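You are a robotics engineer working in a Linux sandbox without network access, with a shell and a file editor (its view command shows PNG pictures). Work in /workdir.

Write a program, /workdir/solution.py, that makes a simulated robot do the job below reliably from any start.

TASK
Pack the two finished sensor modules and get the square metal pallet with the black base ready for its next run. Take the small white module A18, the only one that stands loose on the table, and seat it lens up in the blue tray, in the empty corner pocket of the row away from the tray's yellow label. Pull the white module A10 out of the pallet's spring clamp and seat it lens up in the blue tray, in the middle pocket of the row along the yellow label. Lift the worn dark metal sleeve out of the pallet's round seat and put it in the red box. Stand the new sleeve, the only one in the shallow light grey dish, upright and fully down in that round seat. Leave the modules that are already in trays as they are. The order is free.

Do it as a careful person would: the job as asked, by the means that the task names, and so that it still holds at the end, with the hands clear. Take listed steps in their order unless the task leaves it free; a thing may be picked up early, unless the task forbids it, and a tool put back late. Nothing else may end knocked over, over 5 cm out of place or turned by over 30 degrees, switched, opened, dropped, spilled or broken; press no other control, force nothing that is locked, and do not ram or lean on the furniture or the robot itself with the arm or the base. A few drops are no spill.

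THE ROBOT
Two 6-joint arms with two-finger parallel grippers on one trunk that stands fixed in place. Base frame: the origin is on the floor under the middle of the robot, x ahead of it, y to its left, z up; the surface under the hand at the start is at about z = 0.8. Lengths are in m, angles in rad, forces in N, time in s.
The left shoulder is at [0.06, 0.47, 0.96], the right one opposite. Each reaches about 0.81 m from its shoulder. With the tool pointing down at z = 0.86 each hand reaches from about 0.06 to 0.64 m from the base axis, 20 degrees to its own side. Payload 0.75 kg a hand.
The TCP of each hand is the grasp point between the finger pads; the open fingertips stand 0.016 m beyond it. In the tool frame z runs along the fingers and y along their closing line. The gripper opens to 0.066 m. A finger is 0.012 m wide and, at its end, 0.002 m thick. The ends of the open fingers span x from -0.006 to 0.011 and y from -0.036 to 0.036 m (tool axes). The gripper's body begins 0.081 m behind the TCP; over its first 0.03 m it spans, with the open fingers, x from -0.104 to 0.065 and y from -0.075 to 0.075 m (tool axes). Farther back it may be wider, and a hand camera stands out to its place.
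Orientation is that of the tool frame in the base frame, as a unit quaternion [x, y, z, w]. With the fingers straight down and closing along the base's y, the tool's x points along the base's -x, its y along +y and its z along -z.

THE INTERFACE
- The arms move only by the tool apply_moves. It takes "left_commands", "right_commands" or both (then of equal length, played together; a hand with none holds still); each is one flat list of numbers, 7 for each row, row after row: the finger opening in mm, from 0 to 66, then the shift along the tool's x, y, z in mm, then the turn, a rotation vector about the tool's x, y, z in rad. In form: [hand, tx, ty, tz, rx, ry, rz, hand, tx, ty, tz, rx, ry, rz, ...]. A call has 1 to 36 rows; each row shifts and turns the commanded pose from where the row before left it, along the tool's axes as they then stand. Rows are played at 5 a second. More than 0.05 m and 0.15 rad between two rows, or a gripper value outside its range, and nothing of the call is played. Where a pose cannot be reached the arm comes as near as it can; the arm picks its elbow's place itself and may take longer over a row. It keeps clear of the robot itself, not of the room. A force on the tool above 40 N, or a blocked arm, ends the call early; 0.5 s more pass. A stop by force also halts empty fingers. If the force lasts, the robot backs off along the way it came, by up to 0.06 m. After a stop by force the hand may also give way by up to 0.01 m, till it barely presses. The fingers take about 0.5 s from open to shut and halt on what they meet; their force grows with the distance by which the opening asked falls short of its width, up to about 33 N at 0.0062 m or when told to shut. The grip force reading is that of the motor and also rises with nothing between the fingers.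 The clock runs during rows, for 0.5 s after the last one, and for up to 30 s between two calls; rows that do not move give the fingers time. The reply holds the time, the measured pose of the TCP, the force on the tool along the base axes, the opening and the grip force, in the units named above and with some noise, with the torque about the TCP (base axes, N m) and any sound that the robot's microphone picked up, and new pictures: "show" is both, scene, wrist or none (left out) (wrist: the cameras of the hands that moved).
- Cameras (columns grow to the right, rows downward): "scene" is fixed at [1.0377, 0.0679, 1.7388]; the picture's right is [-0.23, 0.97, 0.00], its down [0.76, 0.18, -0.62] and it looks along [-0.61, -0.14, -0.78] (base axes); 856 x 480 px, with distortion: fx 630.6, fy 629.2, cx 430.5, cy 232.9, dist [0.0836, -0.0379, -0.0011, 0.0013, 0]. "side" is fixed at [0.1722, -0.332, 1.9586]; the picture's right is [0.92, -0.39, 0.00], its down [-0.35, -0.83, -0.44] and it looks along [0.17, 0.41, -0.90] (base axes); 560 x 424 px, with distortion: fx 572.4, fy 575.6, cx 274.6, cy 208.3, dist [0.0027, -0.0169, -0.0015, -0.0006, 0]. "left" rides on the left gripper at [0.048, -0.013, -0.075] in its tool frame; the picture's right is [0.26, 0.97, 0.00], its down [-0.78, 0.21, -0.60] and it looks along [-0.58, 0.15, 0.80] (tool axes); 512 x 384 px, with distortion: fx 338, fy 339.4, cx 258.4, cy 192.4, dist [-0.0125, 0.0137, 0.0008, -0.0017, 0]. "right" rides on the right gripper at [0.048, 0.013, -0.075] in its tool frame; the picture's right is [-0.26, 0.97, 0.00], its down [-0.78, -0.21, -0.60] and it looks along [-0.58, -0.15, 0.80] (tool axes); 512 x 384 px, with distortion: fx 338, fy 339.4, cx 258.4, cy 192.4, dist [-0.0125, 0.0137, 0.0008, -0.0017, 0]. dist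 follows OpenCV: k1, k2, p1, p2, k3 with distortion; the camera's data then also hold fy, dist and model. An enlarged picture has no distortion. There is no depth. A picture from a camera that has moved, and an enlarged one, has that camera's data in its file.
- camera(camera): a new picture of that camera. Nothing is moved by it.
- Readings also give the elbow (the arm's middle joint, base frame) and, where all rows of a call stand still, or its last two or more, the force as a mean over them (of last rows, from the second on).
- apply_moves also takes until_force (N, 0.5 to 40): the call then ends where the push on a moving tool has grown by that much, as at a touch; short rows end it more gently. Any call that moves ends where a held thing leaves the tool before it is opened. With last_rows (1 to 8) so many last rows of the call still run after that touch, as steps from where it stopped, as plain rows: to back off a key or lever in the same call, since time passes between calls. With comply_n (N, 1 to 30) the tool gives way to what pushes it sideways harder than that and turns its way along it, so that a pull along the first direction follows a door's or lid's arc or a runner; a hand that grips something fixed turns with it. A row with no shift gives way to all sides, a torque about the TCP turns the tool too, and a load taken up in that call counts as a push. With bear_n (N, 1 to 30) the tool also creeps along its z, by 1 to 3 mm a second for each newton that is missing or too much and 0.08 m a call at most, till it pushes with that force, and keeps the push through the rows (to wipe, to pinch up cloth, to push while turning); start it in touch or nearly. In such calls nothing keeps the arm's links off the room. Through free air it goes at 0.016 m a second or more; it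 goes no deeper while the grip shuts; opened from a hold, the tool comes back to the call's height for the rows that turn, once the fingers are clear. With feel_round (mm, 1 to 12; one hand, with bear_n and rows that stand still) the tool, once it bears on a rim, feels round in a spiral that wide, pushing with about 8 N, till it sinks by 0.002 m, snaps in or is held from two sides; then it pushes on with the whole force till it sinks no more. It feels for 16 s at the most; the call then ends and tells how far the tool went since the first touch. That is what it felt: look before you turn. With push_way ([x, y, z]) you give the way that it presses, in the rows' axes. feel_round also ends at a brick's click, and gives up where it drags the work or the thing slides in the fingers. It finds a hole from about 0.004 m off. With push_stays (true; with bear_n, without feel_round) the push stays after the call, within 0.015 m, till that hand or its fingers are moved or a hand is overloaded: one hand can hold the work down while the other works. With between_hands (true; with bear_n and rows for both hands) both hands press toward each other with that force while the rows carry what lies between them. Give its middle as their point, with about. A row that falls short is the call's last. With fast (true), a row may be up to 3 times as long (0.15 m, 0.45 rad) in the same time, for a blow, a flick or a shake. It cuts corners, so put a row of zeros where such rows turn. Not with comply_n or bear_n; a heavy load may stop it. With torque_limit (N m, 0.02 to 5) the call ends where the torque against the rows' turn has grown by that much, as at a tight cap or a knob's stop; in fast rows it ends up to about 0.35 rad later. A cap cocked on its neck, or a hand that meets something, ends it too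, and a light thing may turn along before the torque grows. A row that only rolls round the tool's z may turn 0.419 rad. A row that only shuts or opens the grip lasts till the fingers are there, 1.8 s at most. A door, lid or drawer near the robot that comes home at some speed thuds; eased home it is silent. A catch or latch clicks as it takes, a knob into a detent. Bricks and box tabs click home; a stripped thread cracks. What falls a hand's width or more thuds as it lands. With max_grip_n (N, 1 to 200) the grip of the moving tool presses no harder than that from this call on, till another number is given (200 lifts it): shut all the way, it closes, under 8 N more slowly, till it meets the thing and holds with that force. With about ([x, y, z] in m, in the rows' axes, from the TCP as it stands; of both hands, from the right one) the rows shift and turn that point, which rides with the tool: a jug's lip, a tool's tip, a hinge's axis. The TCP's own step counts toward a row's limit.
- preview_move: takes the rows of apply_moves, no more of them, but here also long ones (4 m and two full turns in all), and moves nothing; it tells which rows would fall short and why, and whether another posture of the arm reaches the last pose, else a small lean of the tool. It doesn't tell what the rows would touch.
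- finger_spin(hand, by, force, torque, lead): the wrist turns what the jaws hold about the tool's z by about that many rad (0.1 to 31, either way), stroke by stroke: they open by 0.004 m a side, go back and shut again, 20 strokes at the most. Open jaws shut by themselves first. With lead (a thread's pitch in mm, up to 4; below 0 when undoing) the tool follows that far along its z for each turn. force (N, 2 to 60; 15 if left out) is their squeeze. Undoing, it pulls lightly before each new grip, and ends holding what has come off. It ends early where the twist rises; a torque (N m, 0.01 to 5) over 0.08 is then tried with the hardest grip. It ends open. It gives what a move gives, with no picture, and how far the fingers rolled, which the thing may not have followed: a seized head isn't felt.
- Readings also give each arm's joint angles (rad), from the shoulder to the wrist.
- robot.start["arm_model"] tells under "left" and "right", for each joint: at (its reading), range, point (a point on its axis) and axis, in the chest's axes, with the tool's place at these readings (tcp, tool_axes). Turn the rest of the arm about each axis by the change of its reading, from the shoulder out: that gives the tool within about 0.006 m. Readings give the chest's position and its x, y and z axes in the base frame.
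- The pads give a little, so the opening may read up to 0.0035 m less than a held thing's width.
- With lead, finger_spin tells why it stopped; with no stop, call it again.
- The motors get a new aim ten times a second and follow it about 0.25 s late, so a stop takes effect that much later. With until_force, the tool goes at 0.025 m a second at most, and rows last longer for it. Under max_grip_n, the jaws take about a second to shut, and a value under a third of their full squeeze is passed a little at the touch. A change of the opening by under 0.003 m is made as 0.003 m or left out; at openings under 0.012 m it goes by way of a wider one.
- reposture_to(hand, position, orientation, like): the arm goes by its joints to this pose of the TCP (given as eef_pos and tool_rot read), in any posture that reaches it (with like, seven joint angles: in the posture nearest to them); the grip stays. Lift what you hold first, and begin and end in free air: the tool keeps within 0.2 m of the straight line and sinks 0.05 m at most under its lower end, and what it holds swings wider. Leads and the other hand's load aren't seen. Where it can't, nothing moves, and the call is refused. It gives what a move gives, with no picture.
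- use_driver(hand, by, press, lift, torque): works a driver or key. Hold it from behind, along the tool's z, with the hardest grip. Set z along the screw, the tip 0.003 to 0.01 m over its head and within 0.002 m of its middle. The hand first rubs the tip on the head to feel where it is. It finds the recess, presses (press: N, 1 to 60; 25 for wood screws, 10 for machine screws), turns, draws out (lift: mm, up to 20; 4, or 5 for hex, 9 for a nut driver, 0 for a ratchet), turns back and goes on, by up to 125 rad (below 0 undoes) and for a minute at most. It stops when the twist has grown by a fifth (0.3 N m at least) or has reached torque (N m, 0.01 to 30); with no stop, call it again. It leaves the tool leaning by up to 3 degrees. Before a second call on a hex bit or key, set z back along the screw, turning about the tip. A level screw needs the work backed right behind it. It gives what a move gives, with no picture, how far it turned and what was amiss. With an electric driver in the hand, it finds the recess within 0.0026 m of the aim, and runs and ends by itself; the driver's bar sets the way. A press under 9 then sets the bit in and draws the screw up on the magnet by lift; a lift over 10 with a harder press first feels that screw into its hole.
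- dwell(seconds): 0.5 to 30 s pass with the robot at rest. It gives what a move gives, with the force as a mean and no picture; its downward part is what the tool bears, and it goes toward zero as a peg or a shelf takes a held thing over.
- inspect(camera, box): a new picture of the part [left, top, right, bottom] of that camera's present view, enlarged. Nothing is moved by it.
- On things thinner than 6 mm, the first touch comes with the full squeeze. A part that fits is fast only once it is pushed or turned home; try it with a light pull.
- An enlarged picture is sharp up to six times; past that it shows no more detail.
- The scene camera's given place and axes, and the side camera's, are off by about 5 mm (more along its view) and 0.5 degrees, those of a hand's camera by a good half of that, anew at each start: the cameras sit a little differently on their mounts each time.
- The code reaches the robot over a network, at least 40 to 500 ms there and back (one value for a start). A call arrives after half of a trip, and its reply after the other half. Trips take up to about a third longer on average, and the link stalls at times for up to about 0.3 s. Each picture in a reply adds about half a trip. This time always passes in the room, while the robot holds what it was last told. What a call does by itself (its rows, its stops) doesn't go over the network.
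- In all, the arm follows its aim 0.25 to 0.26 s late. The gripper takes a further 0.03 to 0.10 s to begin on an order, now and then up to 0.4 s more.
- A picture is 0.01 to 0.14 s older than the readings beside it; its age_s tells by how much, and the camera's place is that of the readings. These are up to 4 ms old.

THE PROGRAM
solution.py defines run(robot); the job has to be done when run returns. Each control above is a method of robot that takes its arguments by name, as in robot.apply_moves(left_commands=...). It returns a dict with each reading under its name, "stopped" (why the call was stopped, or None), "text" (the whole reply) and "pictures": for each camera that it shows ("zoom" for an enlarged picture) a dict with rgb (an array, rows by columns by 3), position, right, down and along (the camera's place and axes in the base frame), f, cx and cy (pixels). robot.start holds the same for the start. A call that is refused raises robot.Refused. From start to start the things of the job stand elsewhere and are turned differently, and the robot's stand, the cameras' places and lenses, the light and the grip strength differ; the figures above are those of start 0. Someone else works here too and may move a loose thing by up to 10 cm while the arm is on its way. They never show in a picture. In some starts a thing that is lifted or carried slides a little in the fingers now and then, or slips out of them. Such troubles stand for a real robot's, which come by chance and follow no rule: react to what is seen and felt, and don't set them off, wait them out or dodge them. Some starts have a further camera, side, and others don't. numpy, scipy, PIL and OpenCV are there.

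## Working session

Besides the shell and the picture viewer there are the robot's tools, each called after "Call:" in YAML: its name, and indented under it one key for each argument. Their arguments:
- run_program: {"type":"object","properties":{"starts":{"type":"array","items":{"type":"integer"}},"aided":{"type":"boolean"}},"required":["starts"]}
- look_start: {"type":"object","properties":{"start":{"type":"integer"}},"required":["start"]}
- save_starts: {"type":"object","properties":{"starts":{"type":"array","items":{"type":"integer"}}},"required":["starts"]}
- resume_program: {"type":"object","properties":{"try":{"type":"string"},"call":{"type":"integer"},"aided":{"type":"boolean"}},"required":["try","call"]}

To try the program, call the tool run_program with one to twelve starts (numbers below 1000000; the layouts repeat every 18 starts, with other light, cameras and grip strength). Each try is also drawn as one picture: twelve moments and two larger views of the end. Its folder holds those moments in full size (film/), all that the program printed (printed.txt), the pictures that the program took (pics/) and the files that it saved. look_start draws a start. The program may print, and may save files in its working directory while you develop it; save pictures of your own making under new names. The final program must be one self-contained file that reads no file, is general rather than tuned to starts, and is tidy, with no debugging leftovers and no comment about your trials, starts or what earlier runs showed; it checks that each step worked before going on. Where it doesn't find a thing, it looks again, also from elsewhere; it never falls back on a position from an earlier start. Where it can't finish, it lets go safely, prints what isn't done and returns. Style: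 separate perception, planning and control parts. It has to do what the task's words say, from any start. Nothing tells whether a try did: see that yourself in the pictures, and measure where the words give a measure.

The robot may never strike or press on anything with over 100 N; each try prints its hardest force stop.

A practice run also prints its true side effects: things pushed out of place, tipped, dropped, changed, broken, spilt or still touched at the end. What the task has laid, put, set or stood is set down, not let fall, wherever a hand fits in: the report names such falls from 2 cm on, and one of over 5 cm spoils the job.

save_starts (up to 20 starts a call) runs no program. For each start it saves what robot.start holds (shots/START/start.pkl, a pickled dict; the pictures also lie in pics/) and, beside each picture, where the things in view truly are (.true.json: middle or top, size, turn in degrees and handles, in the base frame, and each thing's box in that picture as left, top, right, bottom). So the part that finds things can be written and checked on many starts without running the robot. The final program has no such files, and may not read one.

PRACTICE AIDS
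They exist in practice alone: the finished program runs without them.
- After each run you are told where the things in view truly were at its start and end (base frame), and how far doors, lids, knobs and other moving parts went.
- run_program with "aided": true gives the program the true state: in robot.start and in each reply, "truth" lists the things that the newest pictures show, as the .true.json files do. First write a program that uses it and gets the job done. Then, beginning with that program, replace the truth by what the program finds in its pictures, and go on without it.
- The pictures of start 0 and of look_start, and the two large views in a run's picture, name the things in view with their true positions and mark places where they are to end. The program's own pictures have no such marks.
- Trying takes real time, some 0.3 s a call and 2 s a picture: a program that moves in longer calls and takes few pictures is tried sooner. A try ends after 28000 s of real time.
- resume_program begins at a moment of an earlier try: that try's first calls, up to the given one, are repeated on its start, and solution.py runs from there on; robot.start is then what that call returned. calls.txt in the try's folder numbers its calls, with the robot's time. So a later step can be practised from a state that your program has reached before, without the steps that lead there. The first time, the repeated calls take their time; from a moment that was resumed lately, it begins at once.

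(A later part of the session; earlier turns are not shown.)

```bash
cd /workdir && cat src/p4_perception.py
```

```text
# ======================================================================== perception

class View:
    """A picture with its camera. Other bodies that stand in the way go into `screens`."""

    def __init__(self, picture, camera=None):
        self.camera = camera
        self.rgb = np.asarray(picture["rgb"])
        axes = np.array([picture["right"], picture["down"], picture["along"]], float).T
        u, _, vt = np.linalg.svd(axes)
        self.pose = pose(picture["position"], u @ vt)
        self.focal = np.array([picture["f"], picture.get("fy", picture["f"])], float)
        self.centre = np.array([picture["cx"], picture["cy"]], float) - 0.5
        self.lens = np.array(picture.get("dist", np.zeros(5)), float)
        self.size = np.array(self.rgb.shape[1::-1])
        self.tones = np.log(self.rgb.astype(np.float32) + 20)
        self.screens = []
        self._slopes = {}

    def project(self, points):
        """Pixels of points, and their depths."""
        local = (np.asarray(points, float) - self.pose[:3, 3]) @ self.pose[:3, :3]
        depth = local[..., 2]
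        x, y = np.clip(np.moveaxis(local[..., :2], -1, 0) / np.maximum(depth, 1e-4), -5, 5)
        k1, k2, p1, p2, k3 = self.lens
        r2 = np.minimum(x * x + y * y, 1.3)
        radial = 1 + r2 * (k1 + r2 * (k2 + r2 * k3))
        bent = np.stack([x * radial + 2 * p1 * x * y + p2 * (r2 + 2 * x * x),
                         y * radial + 2 * p2 * x * y + p1 * (r2 + 2 * y * y)], axis=-1)
        return bent * self.focal + self.centre, depth

    def inside(self, pixels, margin=2):
        return ((pixels >= margin) & (pixels <= self.size - 1 - margin)).all(axis=-1)

    def screened(self, points):
        hidden = np.zeros(len(points), bool)
        for solid in self.screens:
            hidden |= solid.hides(self.pose[:3, 3], points, 0.4 * MM)
        return hidden

    def slopes(self, blur):
        """Steps of the tones along the columns and the rows, for edges of this width."""
        if blur not in self._slopes:
            soft = cv2.GaussianBlur(self.tones, (0, 0), blur)
            gain = 2.5 * math.hypot(blur, 1.0) / 8
            self._slopes[blur] = (cv2.Sobel(soft, cv2.CV_32F, 1, 0) * gain,
                                  cv2.Sobel(soft, cv2.CV_32F, 0, 1) * gain)
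        return self._slopes[blur]


def sample(image, pixels):
    """The image's values at pixels of any array shape."""
    flat = pixels.reshape(-1, 2).astype(np.float32)
    padded = np.vstack([flat, np.zeros((-len(flat) % 512, 2), np.float32)]).reshape(-1, 512, 2)
    values = cv2.remap(image, padded, None, cv2.INTER_LINEAR, borderMode=cv2.BORDER_CONSTANT)
    return values.reshape(padded.shape[0] * 512, -1)[:len(flat)].reshape(pixels.shape[:-1] + (-1,))


def thinned(items, most):
    return items[np.linspace(0, len(items) - 1, most).astype(int)] if len(items) > most else items


class Outline:
    """The edge points of a shape that a view shows, with the shape at a given pose."""

    def __init__(self, view, shape, T, most=700, blur=1.0, clipped=True):
        eye = apply(inverse(T), view.pose[:3, 3])
        rows = shape.edges_from(eye)
        sight = unit(eye - rows[:, :3])
        keep = np.abs((sight * rows[:, 3:6]).sum(axis=1)) < 0.93
        keep &= (sight * rows[:, 6:9]).sum(axis=1) * rows[:, 12] >= 0.08 * np.abs(rows[:, 12])
        pixels, depth = view.project(apply(T, rows[:, :3]))
        widths = rows[:, 13] * np.abs((np.cross(rows[:, 3:6], rows[:, 6:9]) * sight).sum(axis=1))
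        keep = np.flatnonzero(keep & (widths * view.focal[0] > 2 * blur * depth))
        keep = thinned(keep, 3 * most)
        for solid in shape.solids:
            keep = keep[~solid.hides(eye, rows[keep, :3] + 0.3 * MM * sight[keep], -0.15 * MM)]
        whole = max(len(keep), 1)
        if clipped:
            keep = keep[(depth[keep] > 0.03) & view.inside(pixels[keep], 3)]
            keep = keep[~view.screened(apply(T, rows[keep, :3]))]
        rows, self.share = rows[thinned(keep, most)], len(keep) / whole
        self.view, self.rows, self.tones = view, rows, rows[:, 9:12]
        self.place(T)

    def __len__(self):
        return len(self.rows)

    def place(self, T):
        self.points = apply(T, self.rows[:, :3])
        self.pixels, self.depth = self.view.project(self.points)
        along, outward = (self.view.project(apply(T, self.rows[:, :3] + 1e-4 * self.rows[:, k:k + 3]))[0]
                          - self.pixels for k in (3, 6))
        normals = unit(along[:, ::-1] * (1, -1))
        self.normals = normals * np.where((normals * outward).sum(axis=1) < 0, -1, 1)[:, None]

    def steps(self, pixels, blur):
        """Step of the tones across each edge point (points, trials, 2), and how large it is along."""
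        gx, gy = (sample(image, pixels) for image in self.view.slopes(blur))
        nx, ny = self.normals.T[:, :, None, None].astype(np.float32)
        across, along = gx * nx + gy * ny, gx * ny - gy * nx
        signed = -(across * self.tones[:, None].astype(np.float32)).sum(axis=2)
        across = np.where(self.tones.any(axis=1)[:, None], signed, np.linalg.norm(across, axis=2))
        return across, np.linalg.norm(along, axis=2)

    def likeness(self, pixels, blur):
        """From about -1 to 1: how well the picture shows each edge point at each trial pixel."""
        across, along = self.steps(pixels, blur)
        return (across - along) / (np.abs(across) + along + 0.15)

    def matches(self, reach, blur=0.8):
        """For each point, how far out along its normal the picture's edge lies, and a weight."""
        offsets = np.arange(-math.ceil(2.5 * reach) - 1, math.ceil(2.5 * reach) + 1.01, 0.5)
        across, along = self.steps(self.pixels[:, None] + offsets[:, None] * self.normals[:, None], blur)
        before, here, after = across[:, :-2], across[:, 1:-1], across[:, 2:]
        peak = (here > before) & (here >= after) & (here > 0.04)
        found = offsets[1:-1] + 0.25 * (after - before) / np.maximum(2 * here - before - after, 1e-6)
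        clear = np.clip((here - along[:, 1:-1]) / (np.abs(here) + 0.15), 0, 1)
        weight = np.where(peak, clear ** 2 * np.exp(-0.5 * np.minimum((found / reach) ** 2, 60)), 0)
        total = weight.sum(axis=1)
        return (weight * np.where(peak, found, 0)).sum(axis=1) / (total + 1e-9), total / (total + 0.15)

    def gradients(self, T):
        """How each point moves along its normal, in pixels, with a small motion of the shape."""
        view = self.view
        local = apply(inverse(view.pose), self.points)
        depth = np.maximum(local[:, 2], 0.02)
        pull = self.normals * view.focal / depth[:, None]
        pull = np.c_[pull, -(pull * local[:, :2]).sum(axis=1) / depth]
        pull = pull @ view.pose[:3, :3].T @ T[:3, :3]
        return np.c_[pull, np.cross(self.rows[:, :3], pull)]


class Fit:
    """A pose with its covariance; how well, how many and what share of the edge points are seen there."""

    def __init__(self, T, covariance, score=0.0, count=0, share=0.0):
        self.pose, self.covariance, self.score, self.count, self.share = T, covariance, score, count, share

    @property
    def evidence(self):
        return self.score * math.sqrt(self.share)


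def refine(view, shape, prior, start=None, reach=4.0):
    """Pulls the shape's edges onto the picture's, weighed against the prior."""
    T = prior.pose if start is None else start
    belief = np.linalg.inv(prior.covariance)
    information = belief
    for width in np.geomspace(reach, 0.9, 4):
        outline = Outline(view, shape, T)
        if len(outline) < 12:
            return Fit(prior.pose, prior.covariance)
        noise = np.hypot(1.2, 0.4 * MM * view.focal[0] / outline.depth)
        for _ in range(3):
            offsets, weights = outline.matches(width)
            J = outline.gradients(T)
            weighted = J.T * (weights / noise ** 2)
            information = belief + weighted @ J
            T = T @ twist(np.linalg.solve(information, weighted @ offsets - belief @ difference(prior.pose, T)))
            outline.place(T)
    score = outline.likeness(outline.pixels[:, None], 1.0).mean()
    return Fit(T, np.linalg.inv(information), float(score), len(outline), outline.share)


def as_seen(view, shape, T):
    """The edges of a shape at T that the view shows clearly, each put exactly where it is shown."""
    outline = Outline(view, shape, T)
    for reach in (1.2, 0.7, 0.5):
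        offsets, _ = outline.matches(reach)
        shifts = outline.normals * (offsets * outline.depth / view.focal[0])[:, None]
        outline.rows[:, :3] += shifts @ view.pose[:3, :2].T @ T[:3, :3]
        outline.place(T)
    seen = Shape(shape.spacing)
    seen.rows = outline.rows[outline.likeness(outline.pixels[:, None], 1.0)[:, 0] > 0.3]
    seen.rows[:, 12] = 0
    return seen


def best_shifts(view, shape, T, reach, blur, count=1):
    """Slides the shape's outline over the picture; the best (likeness, pose) pairs."""
    outline = Outline(view, shape, T, most=160, blur=blur)
    if len(outline) < 12:
        return []
    line = np.arange(-math.ceil(reach / blur), math.ceil(reach / blur) + 1) * blur
    shifts = np.stack(np.meshgrid(line, line), axis=-1)
    scores = outline.likeness(outline.pixels[:, None] + shifts.reshape(1, -1, 2), blur).mean(axis=0)
    scores = scores.reshape(shifts.shape[:2])
    peaks = np.argwhere(scores >= cv2.dilate(scores, np.ones((3, 3))))
    peaks = peaks[np.argsort(-scores[tuple(peaks.T)])[:count]]
    scale = outline.depth.mean() / view.focal
    return [(scores[i, j], shifted(T, view.pose[:3, :2] @ (shifts[i, j] * scale))) for i, j in peaks]


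def locate(view, shape, prior):
    """The best fit of a shape within the reach of the prior."""
    T, C = prior.pose, prior.covariance
    outline = Outline(view, shape, T, most=60, clipped=False)
    if not len(outline) or not view.inside(outline.pixels, -150).any():
        return Fit(T, C)
    J = outline.gradients(T)[view.inside(outline.pixels, -150)]
    doubt = min(math.sqrt(np.percentile(((J @ C) * J).sum(axis=1), 80)), 50)
    starts, blur = [T], 1.0
    if doubt > 1.5:
        size = np.ptp(np.clip(outline.pixels, 0, view.size), axis=0).max() / 2
        blur = float(np.clip(round(min(doubt / 2, size / 12), 0), 1, 3))
        centre = outline.rows[:, :3].mean(axis=0)
        variances, axes = np.linalg.eigh(C[3:, 3:])
        found = best_shifts(view, shape, T, 3 * doubt, blur, 2)
        for variance, axis in zip(variances[1:], axes.T[1:]):
            step = 2.5 * blur / max(size, 10)
            for angle in np.arange(step, min(2.2 * math.sqrt(variance), 8.5 * step), step):
                for turn in (angle * axis, -angle * axis):
                    about_centre = pose(centre) @ pose(rotation=rot(turn)) @ pose(-centre)
                    found += best_shifts(view, shape, T @ about_centre, 3 * doubt, blur)
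        starts += [start for _, start in sorted(found, key=lambda pair: -pair[0])[:3]]
    belief = np.linalg.inv(C)

    def merit(fit):
        step = difference(T, fit.pose)
        return fit.evidence - 0.002 * step @ belief @ step

    return max((refine(view, shape, prior, start, 2 * blur) for start in starts), key=merit)


def overhead(view, xs, ys, z, cell):
    """The view redrawn as if the camera looked straight down, and which of its pixels are real."""
    eye = view.pose[:3, 3]
    x, y = np.meshgrid(np.arange(*xs, cell), np.arange(*ys, cell), indexing="ij")
    pixels, depth = view.project(np.stack([x, y, np.full_like(x, z)], axis=-1))
    shrink = cell * view.focal[0] / max(np.median(depth), 0.1)
    soft = cv2.GaussianBlur(view.rgb, (0, 0), 0.4 * shrink) if shrink > 1.2 else view.rgb
    picture = {"rgb": cv2.remap(soft, pixels.astype(np.float32), None, cv2.INTER_LINEAR),
               "position": eye, "right": EY, "down": EX, "along": -EZ, "f": (eye[2] - z) / cell,
               "cx": (eye[1] - ys[0]) / cell + 0.5, "cy": (eye[0] - xs[0]) / cell + 0.5}
    real = (view.inside(pixels) & (depth > 0.03)).astype(np.uint8)
    return View(picture), cv2.erode(real, np.ones((7, 7), np.uint8)).astype(np.float32)


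def sweep(view, kind, xs, ys, level, count):
    """Tries a thing at every place and turn within an area; the likeliest poses, best first."""
    cell = float(np.clip(kind.radius / 28, 0.9 * MM, 3 * MM))
    rim = kind.radius + 0.02 + kind.middle[2]
    z = level + kind.middle[2]
    flat, real = overhead(view, (xs[0] - rim, xs[1] + rim), (ys[0] - rim, ys[1] + rim), z, cell)
    gx, gy = flat.slopes(1.1)
    pad = int(rim / cell)
    maps = {}

    def likeness_map(sector, tone):
        if (sector, tone) not in maps:
            nx, ny = math.cos(sector * math.pi / 8), math.sin(sector * math.pi / 8)
            across, along = gx * nx + gy * ny, np.linalg.norm(gx * ny - gy * nx, axis=2)
            across = -(across @ np.float32(tone)) if any(tone) else np.linalg.norm(across, axis=2)
            maps[sector, tone] = np.pad(real * (across - along) / (np.abs(across) + along + 0.15), pad)
        return maps[sector, tone]

    tile = 0.35 * (view.pose[2, 3] - z)
    turns = np.arange(0, kind.period, 3 * cell / kind.radius) if kind.period else [0.0]
    found = []
    borders = [np.linspace(*span, math.ceil((span[1] - span[0]) / tile) + 1) for span in (xs, ys)]
    for (x0, x1), (y0, y1) in itertools.product(*(zip(line, line[1:]) for line in borders)):
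        rows, columns = (math.ceil(span / 2 / cell) for span in (x1 - x0, y1 - y0))
        for turn in turns:
            T = standing((x0 + x1) / 2, (y0 + y1) / 2, turn, level)
            outline = Outline(flat, kind.shape, T, most=110, clipped=False)
            sectors = np.round(np.arctan2(*outline.normals.T[::-1]) * 8 / math.pi).astype(int) % 16
            total = np.zeros((2 * rows + 1, 2 * columns + 1), np.float32)
            for (u, v), sector, tone in zip(np.round(outline.pixels).astype(int) + pad, sectors, outline.tones):
                part = likeness_map(sector, tuple(tone))[max(v - rows, 0):v + rows + 1,
                                                         max(u - columns, 0):u + columns + 1]
                if part.shape == total.shape:
                    total += part
            peaks = np.argwhere(total >= cv2.dilate(total, np.ones((9, 9))))
            for i, j in peaks[np.argsort(-total[tuple(peaks.T)])[:count]]:
                found.append((total[i, j] / max(len(outline), 40),
                              shifted(T, ((i - rows) * cell, (j - columns) * cell, 0))))
    best = []
    for _, T in sorted(found, key=lambda pair: -pair[0]):
        near = [other for other in best if np.linalg.norm(other[:3, 3] - T[:3, 3]) < 0.6 * kind.radius]
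        if len(near) < 3 and all(np.linalg.norm(difference(other, T)[3:]) > 25 * DEG for other in near):
            best.append(T)
        if len(best) == count:
            break
    return best


def search(view, kind, xs, ys, level=TABLE, count=8):
    """Fits of a thing that stands on a level anywhere within an area, the best first."""
    flips = np.arange(0, kind.period, kind.sought.period) if kind.period else [0]
    starts = [T @ standing(0, 0, flip, 0) for T in sweep(view, kind.sought, xs, ys, level, count) for flip in flips]
    fits = [refine(view, kind.shape, Fit(T, resting(T, 0.01, 6 * DEG, 0.004, 0.5 * DEG)), reach=2.5) for T in starts]
    return sorted(fits, key=lambda fit: -fit.evidence)


def has_colours(view, shape, T):
    return all(np.percentile(sample(view.tones, view.project(apply(T, points))[0]) @ hue, 65) > 0.3
               for points, hue in shape.patches)


def bare_table(view):
    """Mask of the pixels that show the table and nothing on it."""
    gx, gy = view.slopes(1.0)
    smooth = ~cv2.dilate(np.uint8((gx * gx + gy * gy).sum(axis=2) > 0.17 ** 2), np.ones((3, 3))).astype(bool)
    tones = cv2.GaussianBlur(view.tones, (0, 0), 1.5)
    grid = np.stack(np.meshgrid(np.arange(0.3, 0.7, 0.01), np.arange(-0.4, 0.5, 0.01), TABLE), axis=-1)
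    pixels, depth = view.project(grid.reshape(-1, 3))
    u, v = pixels[view.inside(pixels)].astype(int).T
    if smooth[v, u].sum() < 50:
        return np.zeros(smooth.shape, np.uint8)
    change = tones - np.median(tones[v, u][smooth[v, u]], axis=0)
    level = change.mean(axis=2)
    smooth &= (level > -0.6) & (np.linalg.norm(change - level[..., None], axis=2) < 0.13)
    _, labels, stats, _ = cv2.connectedComponentsWithStats(np.uint8(smooth), connectivity=4)
    wide = stats[:, cv2.CC_STAT_AREA] * (np.median(depth) / view.focal[0]) ** 2 > 0.07 ** 2
    bare = cv2.dilate(np.uint8(wide[labels] & smooth), np.ones((5, 5)))
    return cv2.morphologyEx(bare, cv2.MORPH_CLOSE, np.ones((5, 5)))


def covered(view, solids):
    """Mask of the pixels that these bodies cover."""
    mask = np.zeros(view.rgb.shape[:2], np.uint8)
    for solid in solids:
        pixels, depth = view.project(solid.corners)
        if depth.min() > 0.005:
            cv2.fillConvexPoly(mask, cv2.convexHull(np.round(pixels).astype(np.int32)), 1)
    return mask


def bare_around(view, bare, places):
    """For each place, the share of a ring round it that shows bare table, of what no screen hides."""
    angles = np.arange(24) * math.pi / 12
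    ring = np.asarray(places)[:, None, :2] + 0.036 * np.c_[np.cos(angles), np.sin(angles)]
    pixels, _ = view.project(np.dstack([ring, np.full(ring.shape[:2], TABLE)]))
    open_ = view.inside(pixels) & (sample(np.float32(covered(view, view.screens)), pixels)[..., 0] < 0.5)
    return (sample(np.float32(bare), pixels)[..., 0] * open_).sum(axis=1) / (open_.sum(axis=1) + 3)


def dark_spots(view, xs, ys):
    """Places and strengths of small dark things, such as a lens or a sleeve, that no screen explains."""
    cell = 1.5 * MM
    flat, real = overhead(view, xs, ys, TABLE + 0.014, cell)
    level = cv2.GaussianBlur(flat.tones.mean(axis=2), (0, 0), 1.8)
    depth = cv2.morphologyEx(level, cv2.MORPH_BLACKHAT, np.ones((17, 17)))
    depth *= real * (1 - covered(flat, view.screens))
    peaks = np.argwhere((depth >= cv2.dilate(depth, np.ones((21, 21)))) & (depth > 0.2))
    return peaks * cell + (xs[0], ys[0]), depth[tuple(peaks.T)]


class Clutter:
    """A map of the table: where it was seen bare, and how high unknown things may stand on it."""

    CELL, CORNER, CELLS, TALLEST = 0.01, np.array([0.15, -0.7]), (75, 140), 0.09

    def __init__(self):
        self.places = self.CORNER + (np.moveaxis(np.indices(self.CELLS), 0, -1) + 0.5) * self.CELL
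        self.bare = np.zeros(self.CELLS, bool)
        self.bound = np.full(self.CELLS, self.TALLEST, np.float32)
        self.suspect = np.zeros(self.CELLS, bool)
        self.heights = np.zeros(self.CELLS, np.float32)

    def add(self, view, known_solids):
        bare = np.float32(bare_table(view))
        known = np.float32(cv2.dilate(covered(view, view.screens + known_solids), np.ones((17, 17))))
        filled = np.ones(self.CELLS, bool)
        for height in np.arange(0, self.TALLEST, 0.01):
            pixels, _ = view.project(np.dstack([self.places, np.full(self.CELLS, TABLE + height)]))
            empty, explained = (sample(mask, pixels)[..., 0] > 0.5 for mask in (bare, known))
            if height == 0:
                self.bare |= empty & ~explained
                self.suspect |= view.inside(pixels) & ~empty & ~explained
            self.bound[filled & empty] = np.minimum(self.bound[filled & empty], height)
            filled &= ~empty
        heights = cv2.morphologyEx(self.bound * self.suspect, cv2.MORPH_OPEN, np.ones((2, 2)), anchor=(0, 0))
        self.heights = cv2.dilate(heights, np.ones((3, 3)))

    def least_seen(self, points):
        """The points, those with the least bare table in sight round them first."""
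        return points[np.argsort(self.at(cv2.blur(np.float32(self.bare), (21, 21)), points))]

    def at(self, layer, points):
        cells = np.clip(((points[..., :2] - self.CORNER) / self.CELL).astype(int), 0, np.array(self.CELLS) - 1)
        return layer[cells[..., 0], cells[..., 1]]
```

```bash
cd /workdir && cat src/p3a_models.py; cat dev/gr1.py; cat dev/sq2.py; cat dev/pinchtest.py
```

```text
class Kind:
    """A sort of thing: its look, its bulk and the turn after which it looks about the same.

    `proof` is the evidence that a close look must give before it counts as found.
    """

    def __init__(self, shape, hull, period=2 * math.pi, proof=0.25):
        self.shape, self.hull, self.period, self.proof = shape, hull, period, proof
        self.sought = self
        self.corners = np.vstack([solid.corners for solid in hull])
        self.middle = (self.corners.min(axis=0) + self.corners.max(axis=0)) / 2
        self.radius = np.linalg.norm(self.corners[:, :2], axis=1).max()


# Where the lens stands on a module (mm), and the direction from it to the flex cable.
LENS, FLEX = 3.56, 12 * DEG


def module_kind():
    """The origin is in the middle of the foot, and x points to the end with the lens."""
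    s, lens = Shape(1.0), LENS
    s.solids += [Solid.box((-17, 17), (-11, 11), (0, 3.2)), Solid.box((-15.8, 15.8), (-9.6, 9.6), (3.2, 10.5)),
                 Solid.round(lens, 0, 8.2, (11, 14.5), 7.4), Solid.round(lens, 0, 7.2, (14.5, 16.5)),
                 Solid.box((7.5, 13.5), (0.5, 5), (13, 25)), Solid.box((12.7, 16), (-1, 7), (11, 12.4)),
                 Solid.box((-15.3, -5.5), (-9, -0.6), (11, 11.9))]
    s.detail = 2.5
    s.rectangle((-17, 17), (-10.8, 10.8), 0.35, GREEN, below=True, sides="xXY")
    s.rectangle((-17, 17), (-10.8, 10.8), 0.25, ANY, below=True, sides="y")
    s.rectangle((-16.3, 16.3), (-10.9, 10.9), 3.3, -DEEP_GREEN, trim=2, below=True, sides="xX")
    s.detail = 100
    s.corners(16.2, 10, (4, 10.5))
    s.rectangle((-16.45, 16.45), (-10.2, 10.2), 11.0, BRIGHT, trim=2, sides="xyY", only=FAR)
    s.rectangle((-16.15, 16.15), (-9.9, 9.9), 10.9, BRIGHT, trim=2, sides="xyY", only=NEAR)
    s.rectangle((-15.33, -5.51), (-9.05, -0.59), 12.13, DEEP_GREEN)
    s.rectangle((12.5, 16.4), (-1.16, 7.08), 12.67, DARK, sides="XyY")
    s.circle(lens, 0, 12.44, 7.86, DARK, NEAR)
    s.circle(lens, 0, 15.49, 7.86, DARK, FAR)
    s.circle(lens, 0, 16.93, 7.38, DARK, NEAR)
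    s.barrel(lens, 0, 4.82, (19, 26), DARK)
    s.circle(lens, 0, 25.79, 5.11, ANY, FAR)
    s.circle(lens, 0, 27, 3.83, DARK)
    return Kind(s, [Solid.box((-17, 17), (-11, 11), (0, 12)), Solid.round(lens, 0, 8, (12, 27), 5.5)])


def sleeve_kind(worn):
    """The far side of the worn sleeve's mouth may glint. The new one's lower opening shows through its mouth."""
    s = Shape(1.0)
    s.barrel(0, 0, 7.3, (1.5, 21.5))
    s.circle(0, 0, 0.2, 7.3, ANY, NEAR)
    if worn:
        s.circle(0, 0, 23.0, 6.05, DARK, NEAR)
        s.circle(0, 0, 23.0, 6.05, ANY, FAR)
    else:
        s.circle(0, 0, 23.0, 5.5, DARK)
        s.circle(0, 0, 23.2, 7.3, ANY, FAR, droop=0.4)
        s.circle(0, 0, 0, 5.55)
        s.solids = Solid.ring((6, 7.3), (0, 22.8))
    return Kind(s, [Solid.round(0, 0, 7.4, (0, 23.2))], period=0, proof=0.35)


def tray_kind():
    """The yellow label lies on the side of -x."""
    s = Shape(2.5)
    s.solids.append(Solid.box((-59.5, 59.5), (-84.5, 84.5), (0, 4)))
    s.rectangle((-59.8, 59.8), (-81, 81), 4.44, BLUE, sides="xX", only=FAR)
    s.rectangle((-59.8, 59.8), (-84.9, 84.9), 1.5, BLUE, below=True)
    s.rectangle((-57, -48.8), (-23.1, 23.1), 5.75, YELLOW)
    s.paint((-40, 50), (-70, 70), 5, (-1, 0, 1))
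    s.paint((-55, -51), (-21, 21), 5.75, (0.5, 0.5, -1))
    hull = [Solid.box((-60, 60), (-85, 85), (0, 5)), Solid.box((-42, 42), (-75, 75), (5, 9))]
    for sign in (1, -1):
        hull.append(Solid.box((-59.8, 59.8), (sign * 82.1, sign * 84.9), (5, 14)))
        s.solids.append(hull[-1])
        s.line((-59.8, sign * 84.9, 14), (59.8, sign * 84.9, 14), sign * EY, BLUE, 2, FAR)
    s.detail = 2.3
    for sign in (1, -1):
        s.line((-59.8, sign * 82.1, 14), (59.8, sign * 82.1, 14), -sign * EY, BRIGHT, 2, NEAR)
    for x, y, sign in itertools.product((-27, 27), (-54, 0, 54), (1, -1)):
        for xs, ys, long_sides in ((sorted((x + sign * 12.73, x + sign * 14.9)), (y - 11.7, y + 11.7), "xX"),
                                   ((x - 8.5, x + 8.5), sorted((y + sign * 18.52, y + sign * 21.03)), "yY")):
            s.solids.append(Solid.box(xs, ys, (5, 8)))
            s.rectangle(xs, ys, 9.0, BRIGHT, only=FAR)
            s.rectangle(xs, ys, 8.8, BRIGHT, only=NEAR)
            s.rectangle(xs, ys, 4.9, DARK, below=True, sides=long_sides)
    return Kind(s, hull, proof=0.16)


def pallet_kind():
    """The spring clamp, with its two ribs and its jaw, lies on the side of -x."""
    s = Shape(2.5)
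    s.solids += [Solid.box((-80, 80), (-80, 80), (18, 44)), Solid.box((-79, 77), (-78, 78), (44, 47)),
                 Solid.box((-50, -19), (-43, 38), (47, 58)), Solid.round(21, 12, 11.2, (47, 47.5))]
    s.rectangle((-79.6, 77.3), (-78.1, 78.1), 47)
    for x, y, z, radius in ((59.8, 58.1, 47, 5.44), (12.8, -60.1, 47, 5.44), (32.5, -60.1, 47, 2.3),
                            (-36.2, -55.1, 69, 4), (-36.2, 53.2, 62, 4), (21, 12, 51.2, 8.6)):
        s.circle(x, y, z, radius, DARK)
    s.circle(21, 12, 51.2, 11.45)
    s.circle(21, 12, 47, 11.45, ANY, NEAR)
    s.detail = 3.2
    for xs, ys, z in (((-40, -19), (-25.6, -22.4), 61.5), ((-40, -19), (14.5, 17.7), 61.5),
                      ((-44, -40.5), (-16.1, 8.1), 67)):
        s.rectangle(xs, ys, z, BRIGHT, sides="yY")
    s.detail = 100
    first = len(s.solids)
    s.block((-13.3, 31.7), (-52.9, -44), (48, 54.3), foot=None, upright=False)
    s.block((-54.1, -16.4), (-64.9, -43.6), (47, 69))
    s.block((-18.7, -11.3), (-43.6, 38.2), (47, 68.1), foot=None)
    s.block((-54.1, -50.8), (-43.6, 38.2), (47, 68.1), upright=False)
    s.block((-54.1, -20.4), (38.2, 76.1), (47, 62))
    s.block((-16.1, 11.5), (52.3, 74.1), (47, 65.5), top=None, foot=BRIGHT, upright=False, trim=2)
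    s.rectangle((-16.1, -5), (52.3, 74.1), 65.5, BRIGHT, 2)
    s.rectangle((0.4, 11.5), (52.3, 74.1), 65.5, BRIGHT, 2)
    return Kind(s, [Solid.box((-80, 80), (-80, 80), (0, 47)), Solid.box((-54, -12), (-44, 38), (47, 62.3)),
                    Solid.box((-54, -46), (44, 76), (47, 72)), Solid.round(21, 12, 11.5, (47, 51.2))]
                + s.solids[first:], proof=0.33)


def tub_kind(x, y, height, wall, floor, tone):
    s = Shape(2.5)
    for sign in (1, -1):
        s.solids += [Solid.box((sign * (x - 2), sign * (x - 0.7)), (0.7 - y, y - 0.7), (0, height - 1)),
                     Solid.box((0.7 - x, x - 0.7), (sign * (y - 2), sign * (y - 0.7)), (0, height - 1))]
    s.rectangle((-x, x), (-y, y), height, tone, 6, only=FAR)
    if tone is BRIGHT:
        s.rectangle((-x, x), (-y, y), height + 0.5, tone, 6, only=NEAR)
    else:
        s.rectangle((-x, x), (-y, y), 0.4, tone, 6, below=True)
        s.paint((-30, 30), (-40, 40), height / 2, (1, -1, 0))
    s.detail = wall
    s.rectangle((wall - x, x - wall), (wall - y, y - wall), height + 0.2, DARK, 4)
    hull = [Solid.box((-x, x), (-y, y), (0, floor))]
    for sign in (1, -1):
        hull += [Solid.box((sign * (x - 3), sign * x), (-y, y), (0, height)),
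                 Solid.box((-x, x), (sign * (y - 3), sign * y), (0, height))]
    return Kind(s, hull, math.pi, proof=0.16)


def dish_kind():
    """From afar its thin rim shows as a bright line, which is wider than the rim itself."""
    kind, line = tub_kind(55, 40, 16, 2.7, 4, BRIGHT), Shape(2.5)
    for grown, tone in ((1.5, BRIGHT), (-4.2, DARK)):
        line.rectangle((-55 - grown, 55 + grown), (-40 - grown, 40 + grown), 16, tone, 6)
    kind.sought, kind.proof = Kind(line, kind.hull, kind.period), 0.48
    return kind


def post_foot(height):
    s = Shape(4)
    s.solids.append(Solid.box((-19, 19), (-19, 19), (0, 620)))
    for face in (EX, -EX, EY, -EY):
        side = np.cross(EZ, face)
        s.line(20 * (face + side) + 8 * EZ, 20 * (face + side) + height * EZ)
        for sign in (1, -1):
            foot = 20 * face + sign * 4.2 * side
            s.line(foot + 10 * EZ, foot + height * EZ, sign * side, DARK)
    s.spacing = 1.5
    s.rectangle((-20.4, 20.4), (-50.8, 50.8), 4, BRIGHT, sides="yY")
    for sign in (1, -1):
        s.rectangle((-20.4, 20.4), sorted((sign * 20, sign * 50.8)), 4, BRIGHT, sides="xX")
    return s


def post_kind():
    """The tall post on the bench, with its terminal box on the side of +x."""
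    s = post_foot(160)
    s.spacing = 4
    s.block((20.3, 121.9), (-26.4, 16.8), (205, 325), trim=6)
    kind = Kind(s, [Solid.box((-20, 20), (-20, 20), (0, 640)), Solid.box((20, 125), (-50, 20), (185, 345)),
                    Solid.box((20, 80), (-55, 10), (0, 640)), Solid.box((-20, 20), (-50, 50), (0, 4)),
                    Solid.box((-10, 4), (-43, 43), (0, 11))])
    kind.sought = Kind(post_foot(40), [Solid.box((-20, 20), (-50, 50), (0, 20))], math.pi)
    return kind


MODULE, TRAY, PALLET, POST = module_kind(), tray_kind(), pallet_kind(), post_kind()
NEW_SLEEVE, WORN_SLEEVE = sleeve_kind(worn=False), sleeve_kind(worn=True)
DISH, BOX = dish_kind(), tub_kind(40, 55.5, 33.7, 2, 3, RED)
HOSTS = {"pallet": PALLET, "tray": TRAY, "box": BOX, "dish": DISH}
LARGE = {**HOSTS, "post": POST}
SMALL = {"worn": WORN_SLEEVE, "A10": MODULE, "A18": MODULE, "new": NEW_SLEEVE}

# Places on the things, each in the frame of its thing.
POCKETS = {(row, place): standing(row * 27 * MM, place * 54 * MM, -90 * DEG, 5 * MM)
           for row in (-1, 1) for place in (-1, 0, 1)}
CLAMP = standing(-29.9 * MM, -3.9 * MM, -90 * DEG, 58.8 * MM)
SEAT, PALLET_TOP = standing(21 * MM, 12 * MM, 0, 47 * MM), standing(55 * MM, -28 * MM, 0, 47 * MM)
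FLOORS = {"dish": 4.2 * MM, "box": 3 * MM, "tray": 5 * MM, "pallet": 47 * MM, None: 0.0}

# The gripper, in the tool's frame. TIP lies between the fingertips.
TIP = np.array([2.5, 0, 15.5]) * MM


def finger_solids(opening):
    solids = []
    for sign in (1, -1):
        tip = [(x, y, 15.5) for x in (-2.4, 7.5) for y in (0, 1.8)]
        knee = [(x, y, -41) for x in (-22, 19) for y in (5.5, 26)]
        root = list(itertools.product((-27, 30), (4, 26), (-44, -82)))
        for corners in (tip + knee, knee + root):
            solids.append(Solid((np.array(corners) * MM + opening / 2 * EY) * (1, sign, 1)))
    return solids


def finger_shape(opening):
    """The outlines of the fingers as the hand's camera sees them."""
    s = Shape(1.2)
    for sign in (1, -1):
        inner, outer, back, edge, shoulder = (
            (np.array(point) + (opening / MM / 2 - 0.08) * EY) * (1, sign, 1)
            for point in ((-2.18, 0, 15.16), (7.31, 0, 15.16), (-12.9, 3.02, -14), (7.31, 3.04, 15.16),
                          (13.18, 15.82, -14)))
        s.line(inner, outer, -sign * EY, DARK, 1)
        s.line(inner, back, (-1, -sign, 0), DARK, 1)
        s.line(edge, shoulder, (1, sign, 1), DARK, 1)
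    return s


def palm_solids(side):
    """The rail, the wrist, the block on its bracket and the small camera."""
    camera_y = -13 if side == "left" else 13
    rail = [(x, y, z) for z in (-81, -103) for sign in (1, -1)
            for x, y in ((-24, sign * 75), (22, sign * 75), (-34, sign * 20), (28, sign * 20))]
    block = [(x, y, z) for y in (-23, 23) for x, z in ((-104, -96), (-64, -113), (-74, -141), (-115, -123))]
    return [Solid(np.array(rail) * MM), Solid(np.array(block) * MM),
            Solid.box((-70, 24), (-20, 20), (-115, -138)), Solid.round(0, 0, 34, (-103, -215)),
            Solid.box((42, 63), (camera_y - 10, camera_y + 10), (-74, -94))]


PLATFORM = Solid.box((-200, 172), (-610, 610), (780, 836))
from lib import *
from PIL import Image
def load(f):
    d=json.load(open(f[:-4]+'.json')); d['rgb']=np.array(Image.open(f).convert('RGB')); return View(d)
def contrast(view,T):
    angles=np.arange(36)*math.pi/18
    ring=np.c_[28*np.cos(angles),22*np.sin(angles),np.zeros(36)]*MM
    top=np.array(list(itertools.product(np.linspace(-14,14,8),np.linspace(-8,8,5),[11])))*MM
    out=[]
    for pts in (ring,top):
        px,_=view.project(apply(T,pts)); ok=view.inside(px)
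        out.append(sample(view.tones,px[ok]).mean(axis=1) if ok.any() else np.zeros(1))
    return np.percentile(out[0],50)-np.percentile(out[1],80), np.percentile(out[0],75)-np.percentile(out[1],80), np.percentile(out[0],50),np.percentile(out[1],80)
if __name__=='__main__':
  for run in sys.argv[1:]:
    for f in sorted(glob.glob(f'/workdir/runs/{run}/pics/*_zoom.png')):
        v=load(f); e=v.pose[:3,3]; r=v.pose[:3,:3]@np.r_[(v.size/2-v.centre)/v.focal,1]; c=e+r*(0.815-e[2])/r[2]
        span=np.linalg.norm(c-e)*v.size[1]/v.focal[1]
        if span>0.2: continue
        fits=search(v,MODULE,(c[0]-.018,c[0]+.018),(c[1]-.018,c[1]+.018),count=3)
        if fits and fits[0].evidence>0.22:
            print(run,f[-12:-9],(fits[0].pose[:2,3]*1000).round(),'ev %.2f'%fits[0].evidence,'c50 %.2f c75 %.2f ring %.2f top %.2f'%contrast(v,fits[0].pose),flush=True)
from lib import *
import time
w=load_plan('/workdir/runs/033_start216/plan061.pkl'); P=Planner(w)
print({n:(w[n][:2,3]*1000).round() for n in w.kinds}, yaw_of(w['post'])/DEG)
goal=Place('tray',POCKETS[1,-1],4*MM,1.5*MM)
T0=w['A18']
for x,y,yaw in ((.602,-.073,36),(.648,-.086,-19)):
    w.belief.values['A18']=standing(x,y,yaw*DEG)
    t=time.time(); r=P.carriage('A18',goal); print('carriage',r and (r[0].side,r[0].roughness,r[1].host),time.time()-t)
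    for caution in (1,0.3):
        rooms=P._rooms('A18',caution)
        for g in P._easiest(w['A18'],PINCHES,rooms,8):
            T=w['A18']@g.pose
            print(caution,g.side,'r %.1f'%g.roughness,'tilt %.0f'%math.degrees(math.asin(g.pose[2,0])),'dir %.0f'%math.degrees(math.atan2(T[1,2],T[0,2])),'awk %.1f'%P._awkwardness(g.side,T),'tight %.1f'%P._tightness(rooms(g),w['A18'],g))
    r=P.haul('A18'); print('haul',r and (r[0].roughness,math.degrees(math.asin(r[0].pose[2,0])),(r[1]@inverse(r[0].pose))[:3,3]))


# ---------------------------------------------------------------- pinch experiment (dev only)
_FORCE = [None]
_old_getattr = _Robot.__getattr__


def _ga(s, name):
    call = _old_getattr(s, name)
    def c2(**kw):
        if name == "apply_moves" and _FORCE[0]:
            kw["max_grip_n"] = _FORCE[0]
        return call(**kw)
    return c2


_Robot.__getattr__ = _ga


def _true18():
    for rec in reversed(_REC):
        t = rec[2].get("truth")
        if t and len(t) >= 8 and t[7]["name"] == "round pallet seat":
            return np.array(t[0]["centre"]) * 1000, t[0]["yaw"], t[0]["tilt"]


def _test(j):
    w, P = j.world, j.planner
    j.attempt(j.survey)
    rng = np.random.default_rng(int(abs(w["A18"][0, 3]) * 1e7) % 100000)
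    home = w["A18"][:3, 3].copy()
    for k in range(_COUNT):
        def one():
            j.require("A18")
            T, rooms = w["A18"], P._rooms("A18", 1.0)
            for _ in range(60):
                angle = rng.choice(_ANGLES) * rng.choice([-1, 1])
                over = rng.choice(_OVER)
                # angle: of the cable from the way the fingers point (0 = away from the hand)
                cands = []
                for g in grasps_from([(FLEX + t * DEG, (LENS, 0, 19.5), 14.6, 1) for t in np.arange(0, 360, 10)], over):
                    z = g.pose[:3, 2]
                    if 34 * DEG < math.acos(-z[2]) < 56 * DEG and abs((FLEX - math.atan2(z[1], z[0]) - angle * DEG + math.pi) % (2 * math.pi) - math.pi) < 3 * DEG:
                        cands.append(g)
                found = P._easiest(T, cands, rooms, 3) if {g.side for g in cands} == set(SIDES) else []
                if found:
                    break
            else:
                raise Impasse("none")
            g = found[rng.integers(len(found))]
            force = _FORCES[k % len(_FORCES)]
            _FORCE[0] = force
            state = {}
            arm = j.arms[g.side]
            grip = arm.grip
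            def grip2(opening, show=False):
                if opening == 0:
                    state["before"] = _true18()
                r = grip(opening, show)
                if opening == 0:
                    state["after"], state["open"] = _true18(), arm.hand.opening
                return r
            arm.grip = grip2
            ok = "ok"
            try:
                j.pick("A18", g, lift=0.01)
                state["lifted"] = _true18()
                to = np.clip(home - w["A18"][:3, 3], -0.03, 0.03) * (1, 1, 0)
                j.put(g.side, Place(None, levelled(shifted(w["A18"], to)) @ standing(0, 0, rng.uniform(-0.2, 0.2), 0)), straight=True)
            except Trouble as e:
                ok = str(e)
                raise
            finally:
                del arm.grip
                if "after" in state:
                    b, a = state["before"], state["after"]
                    _log("RES F", force, "angle", angle, "over", over, "tilt %.0f" % math.degrees(math.asin(g.pose[2, 0])), "open %.1f" % (state["open"] * 1000), "moved %.0f turn %.0f tip %s" % (np.linalg.norm(a[0] - b[0]), (a[1] - b[1] + 180) % 360 - 180, a[2]), "lift", state.get("lifted", [0, 0, "-"])[2], "end", _true18()[2], ok)
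        if not j.attempt(one):
            break
        P.failures = {s: [] for s in SIDES}
        w.missed.clear()


Job.run = _test
```

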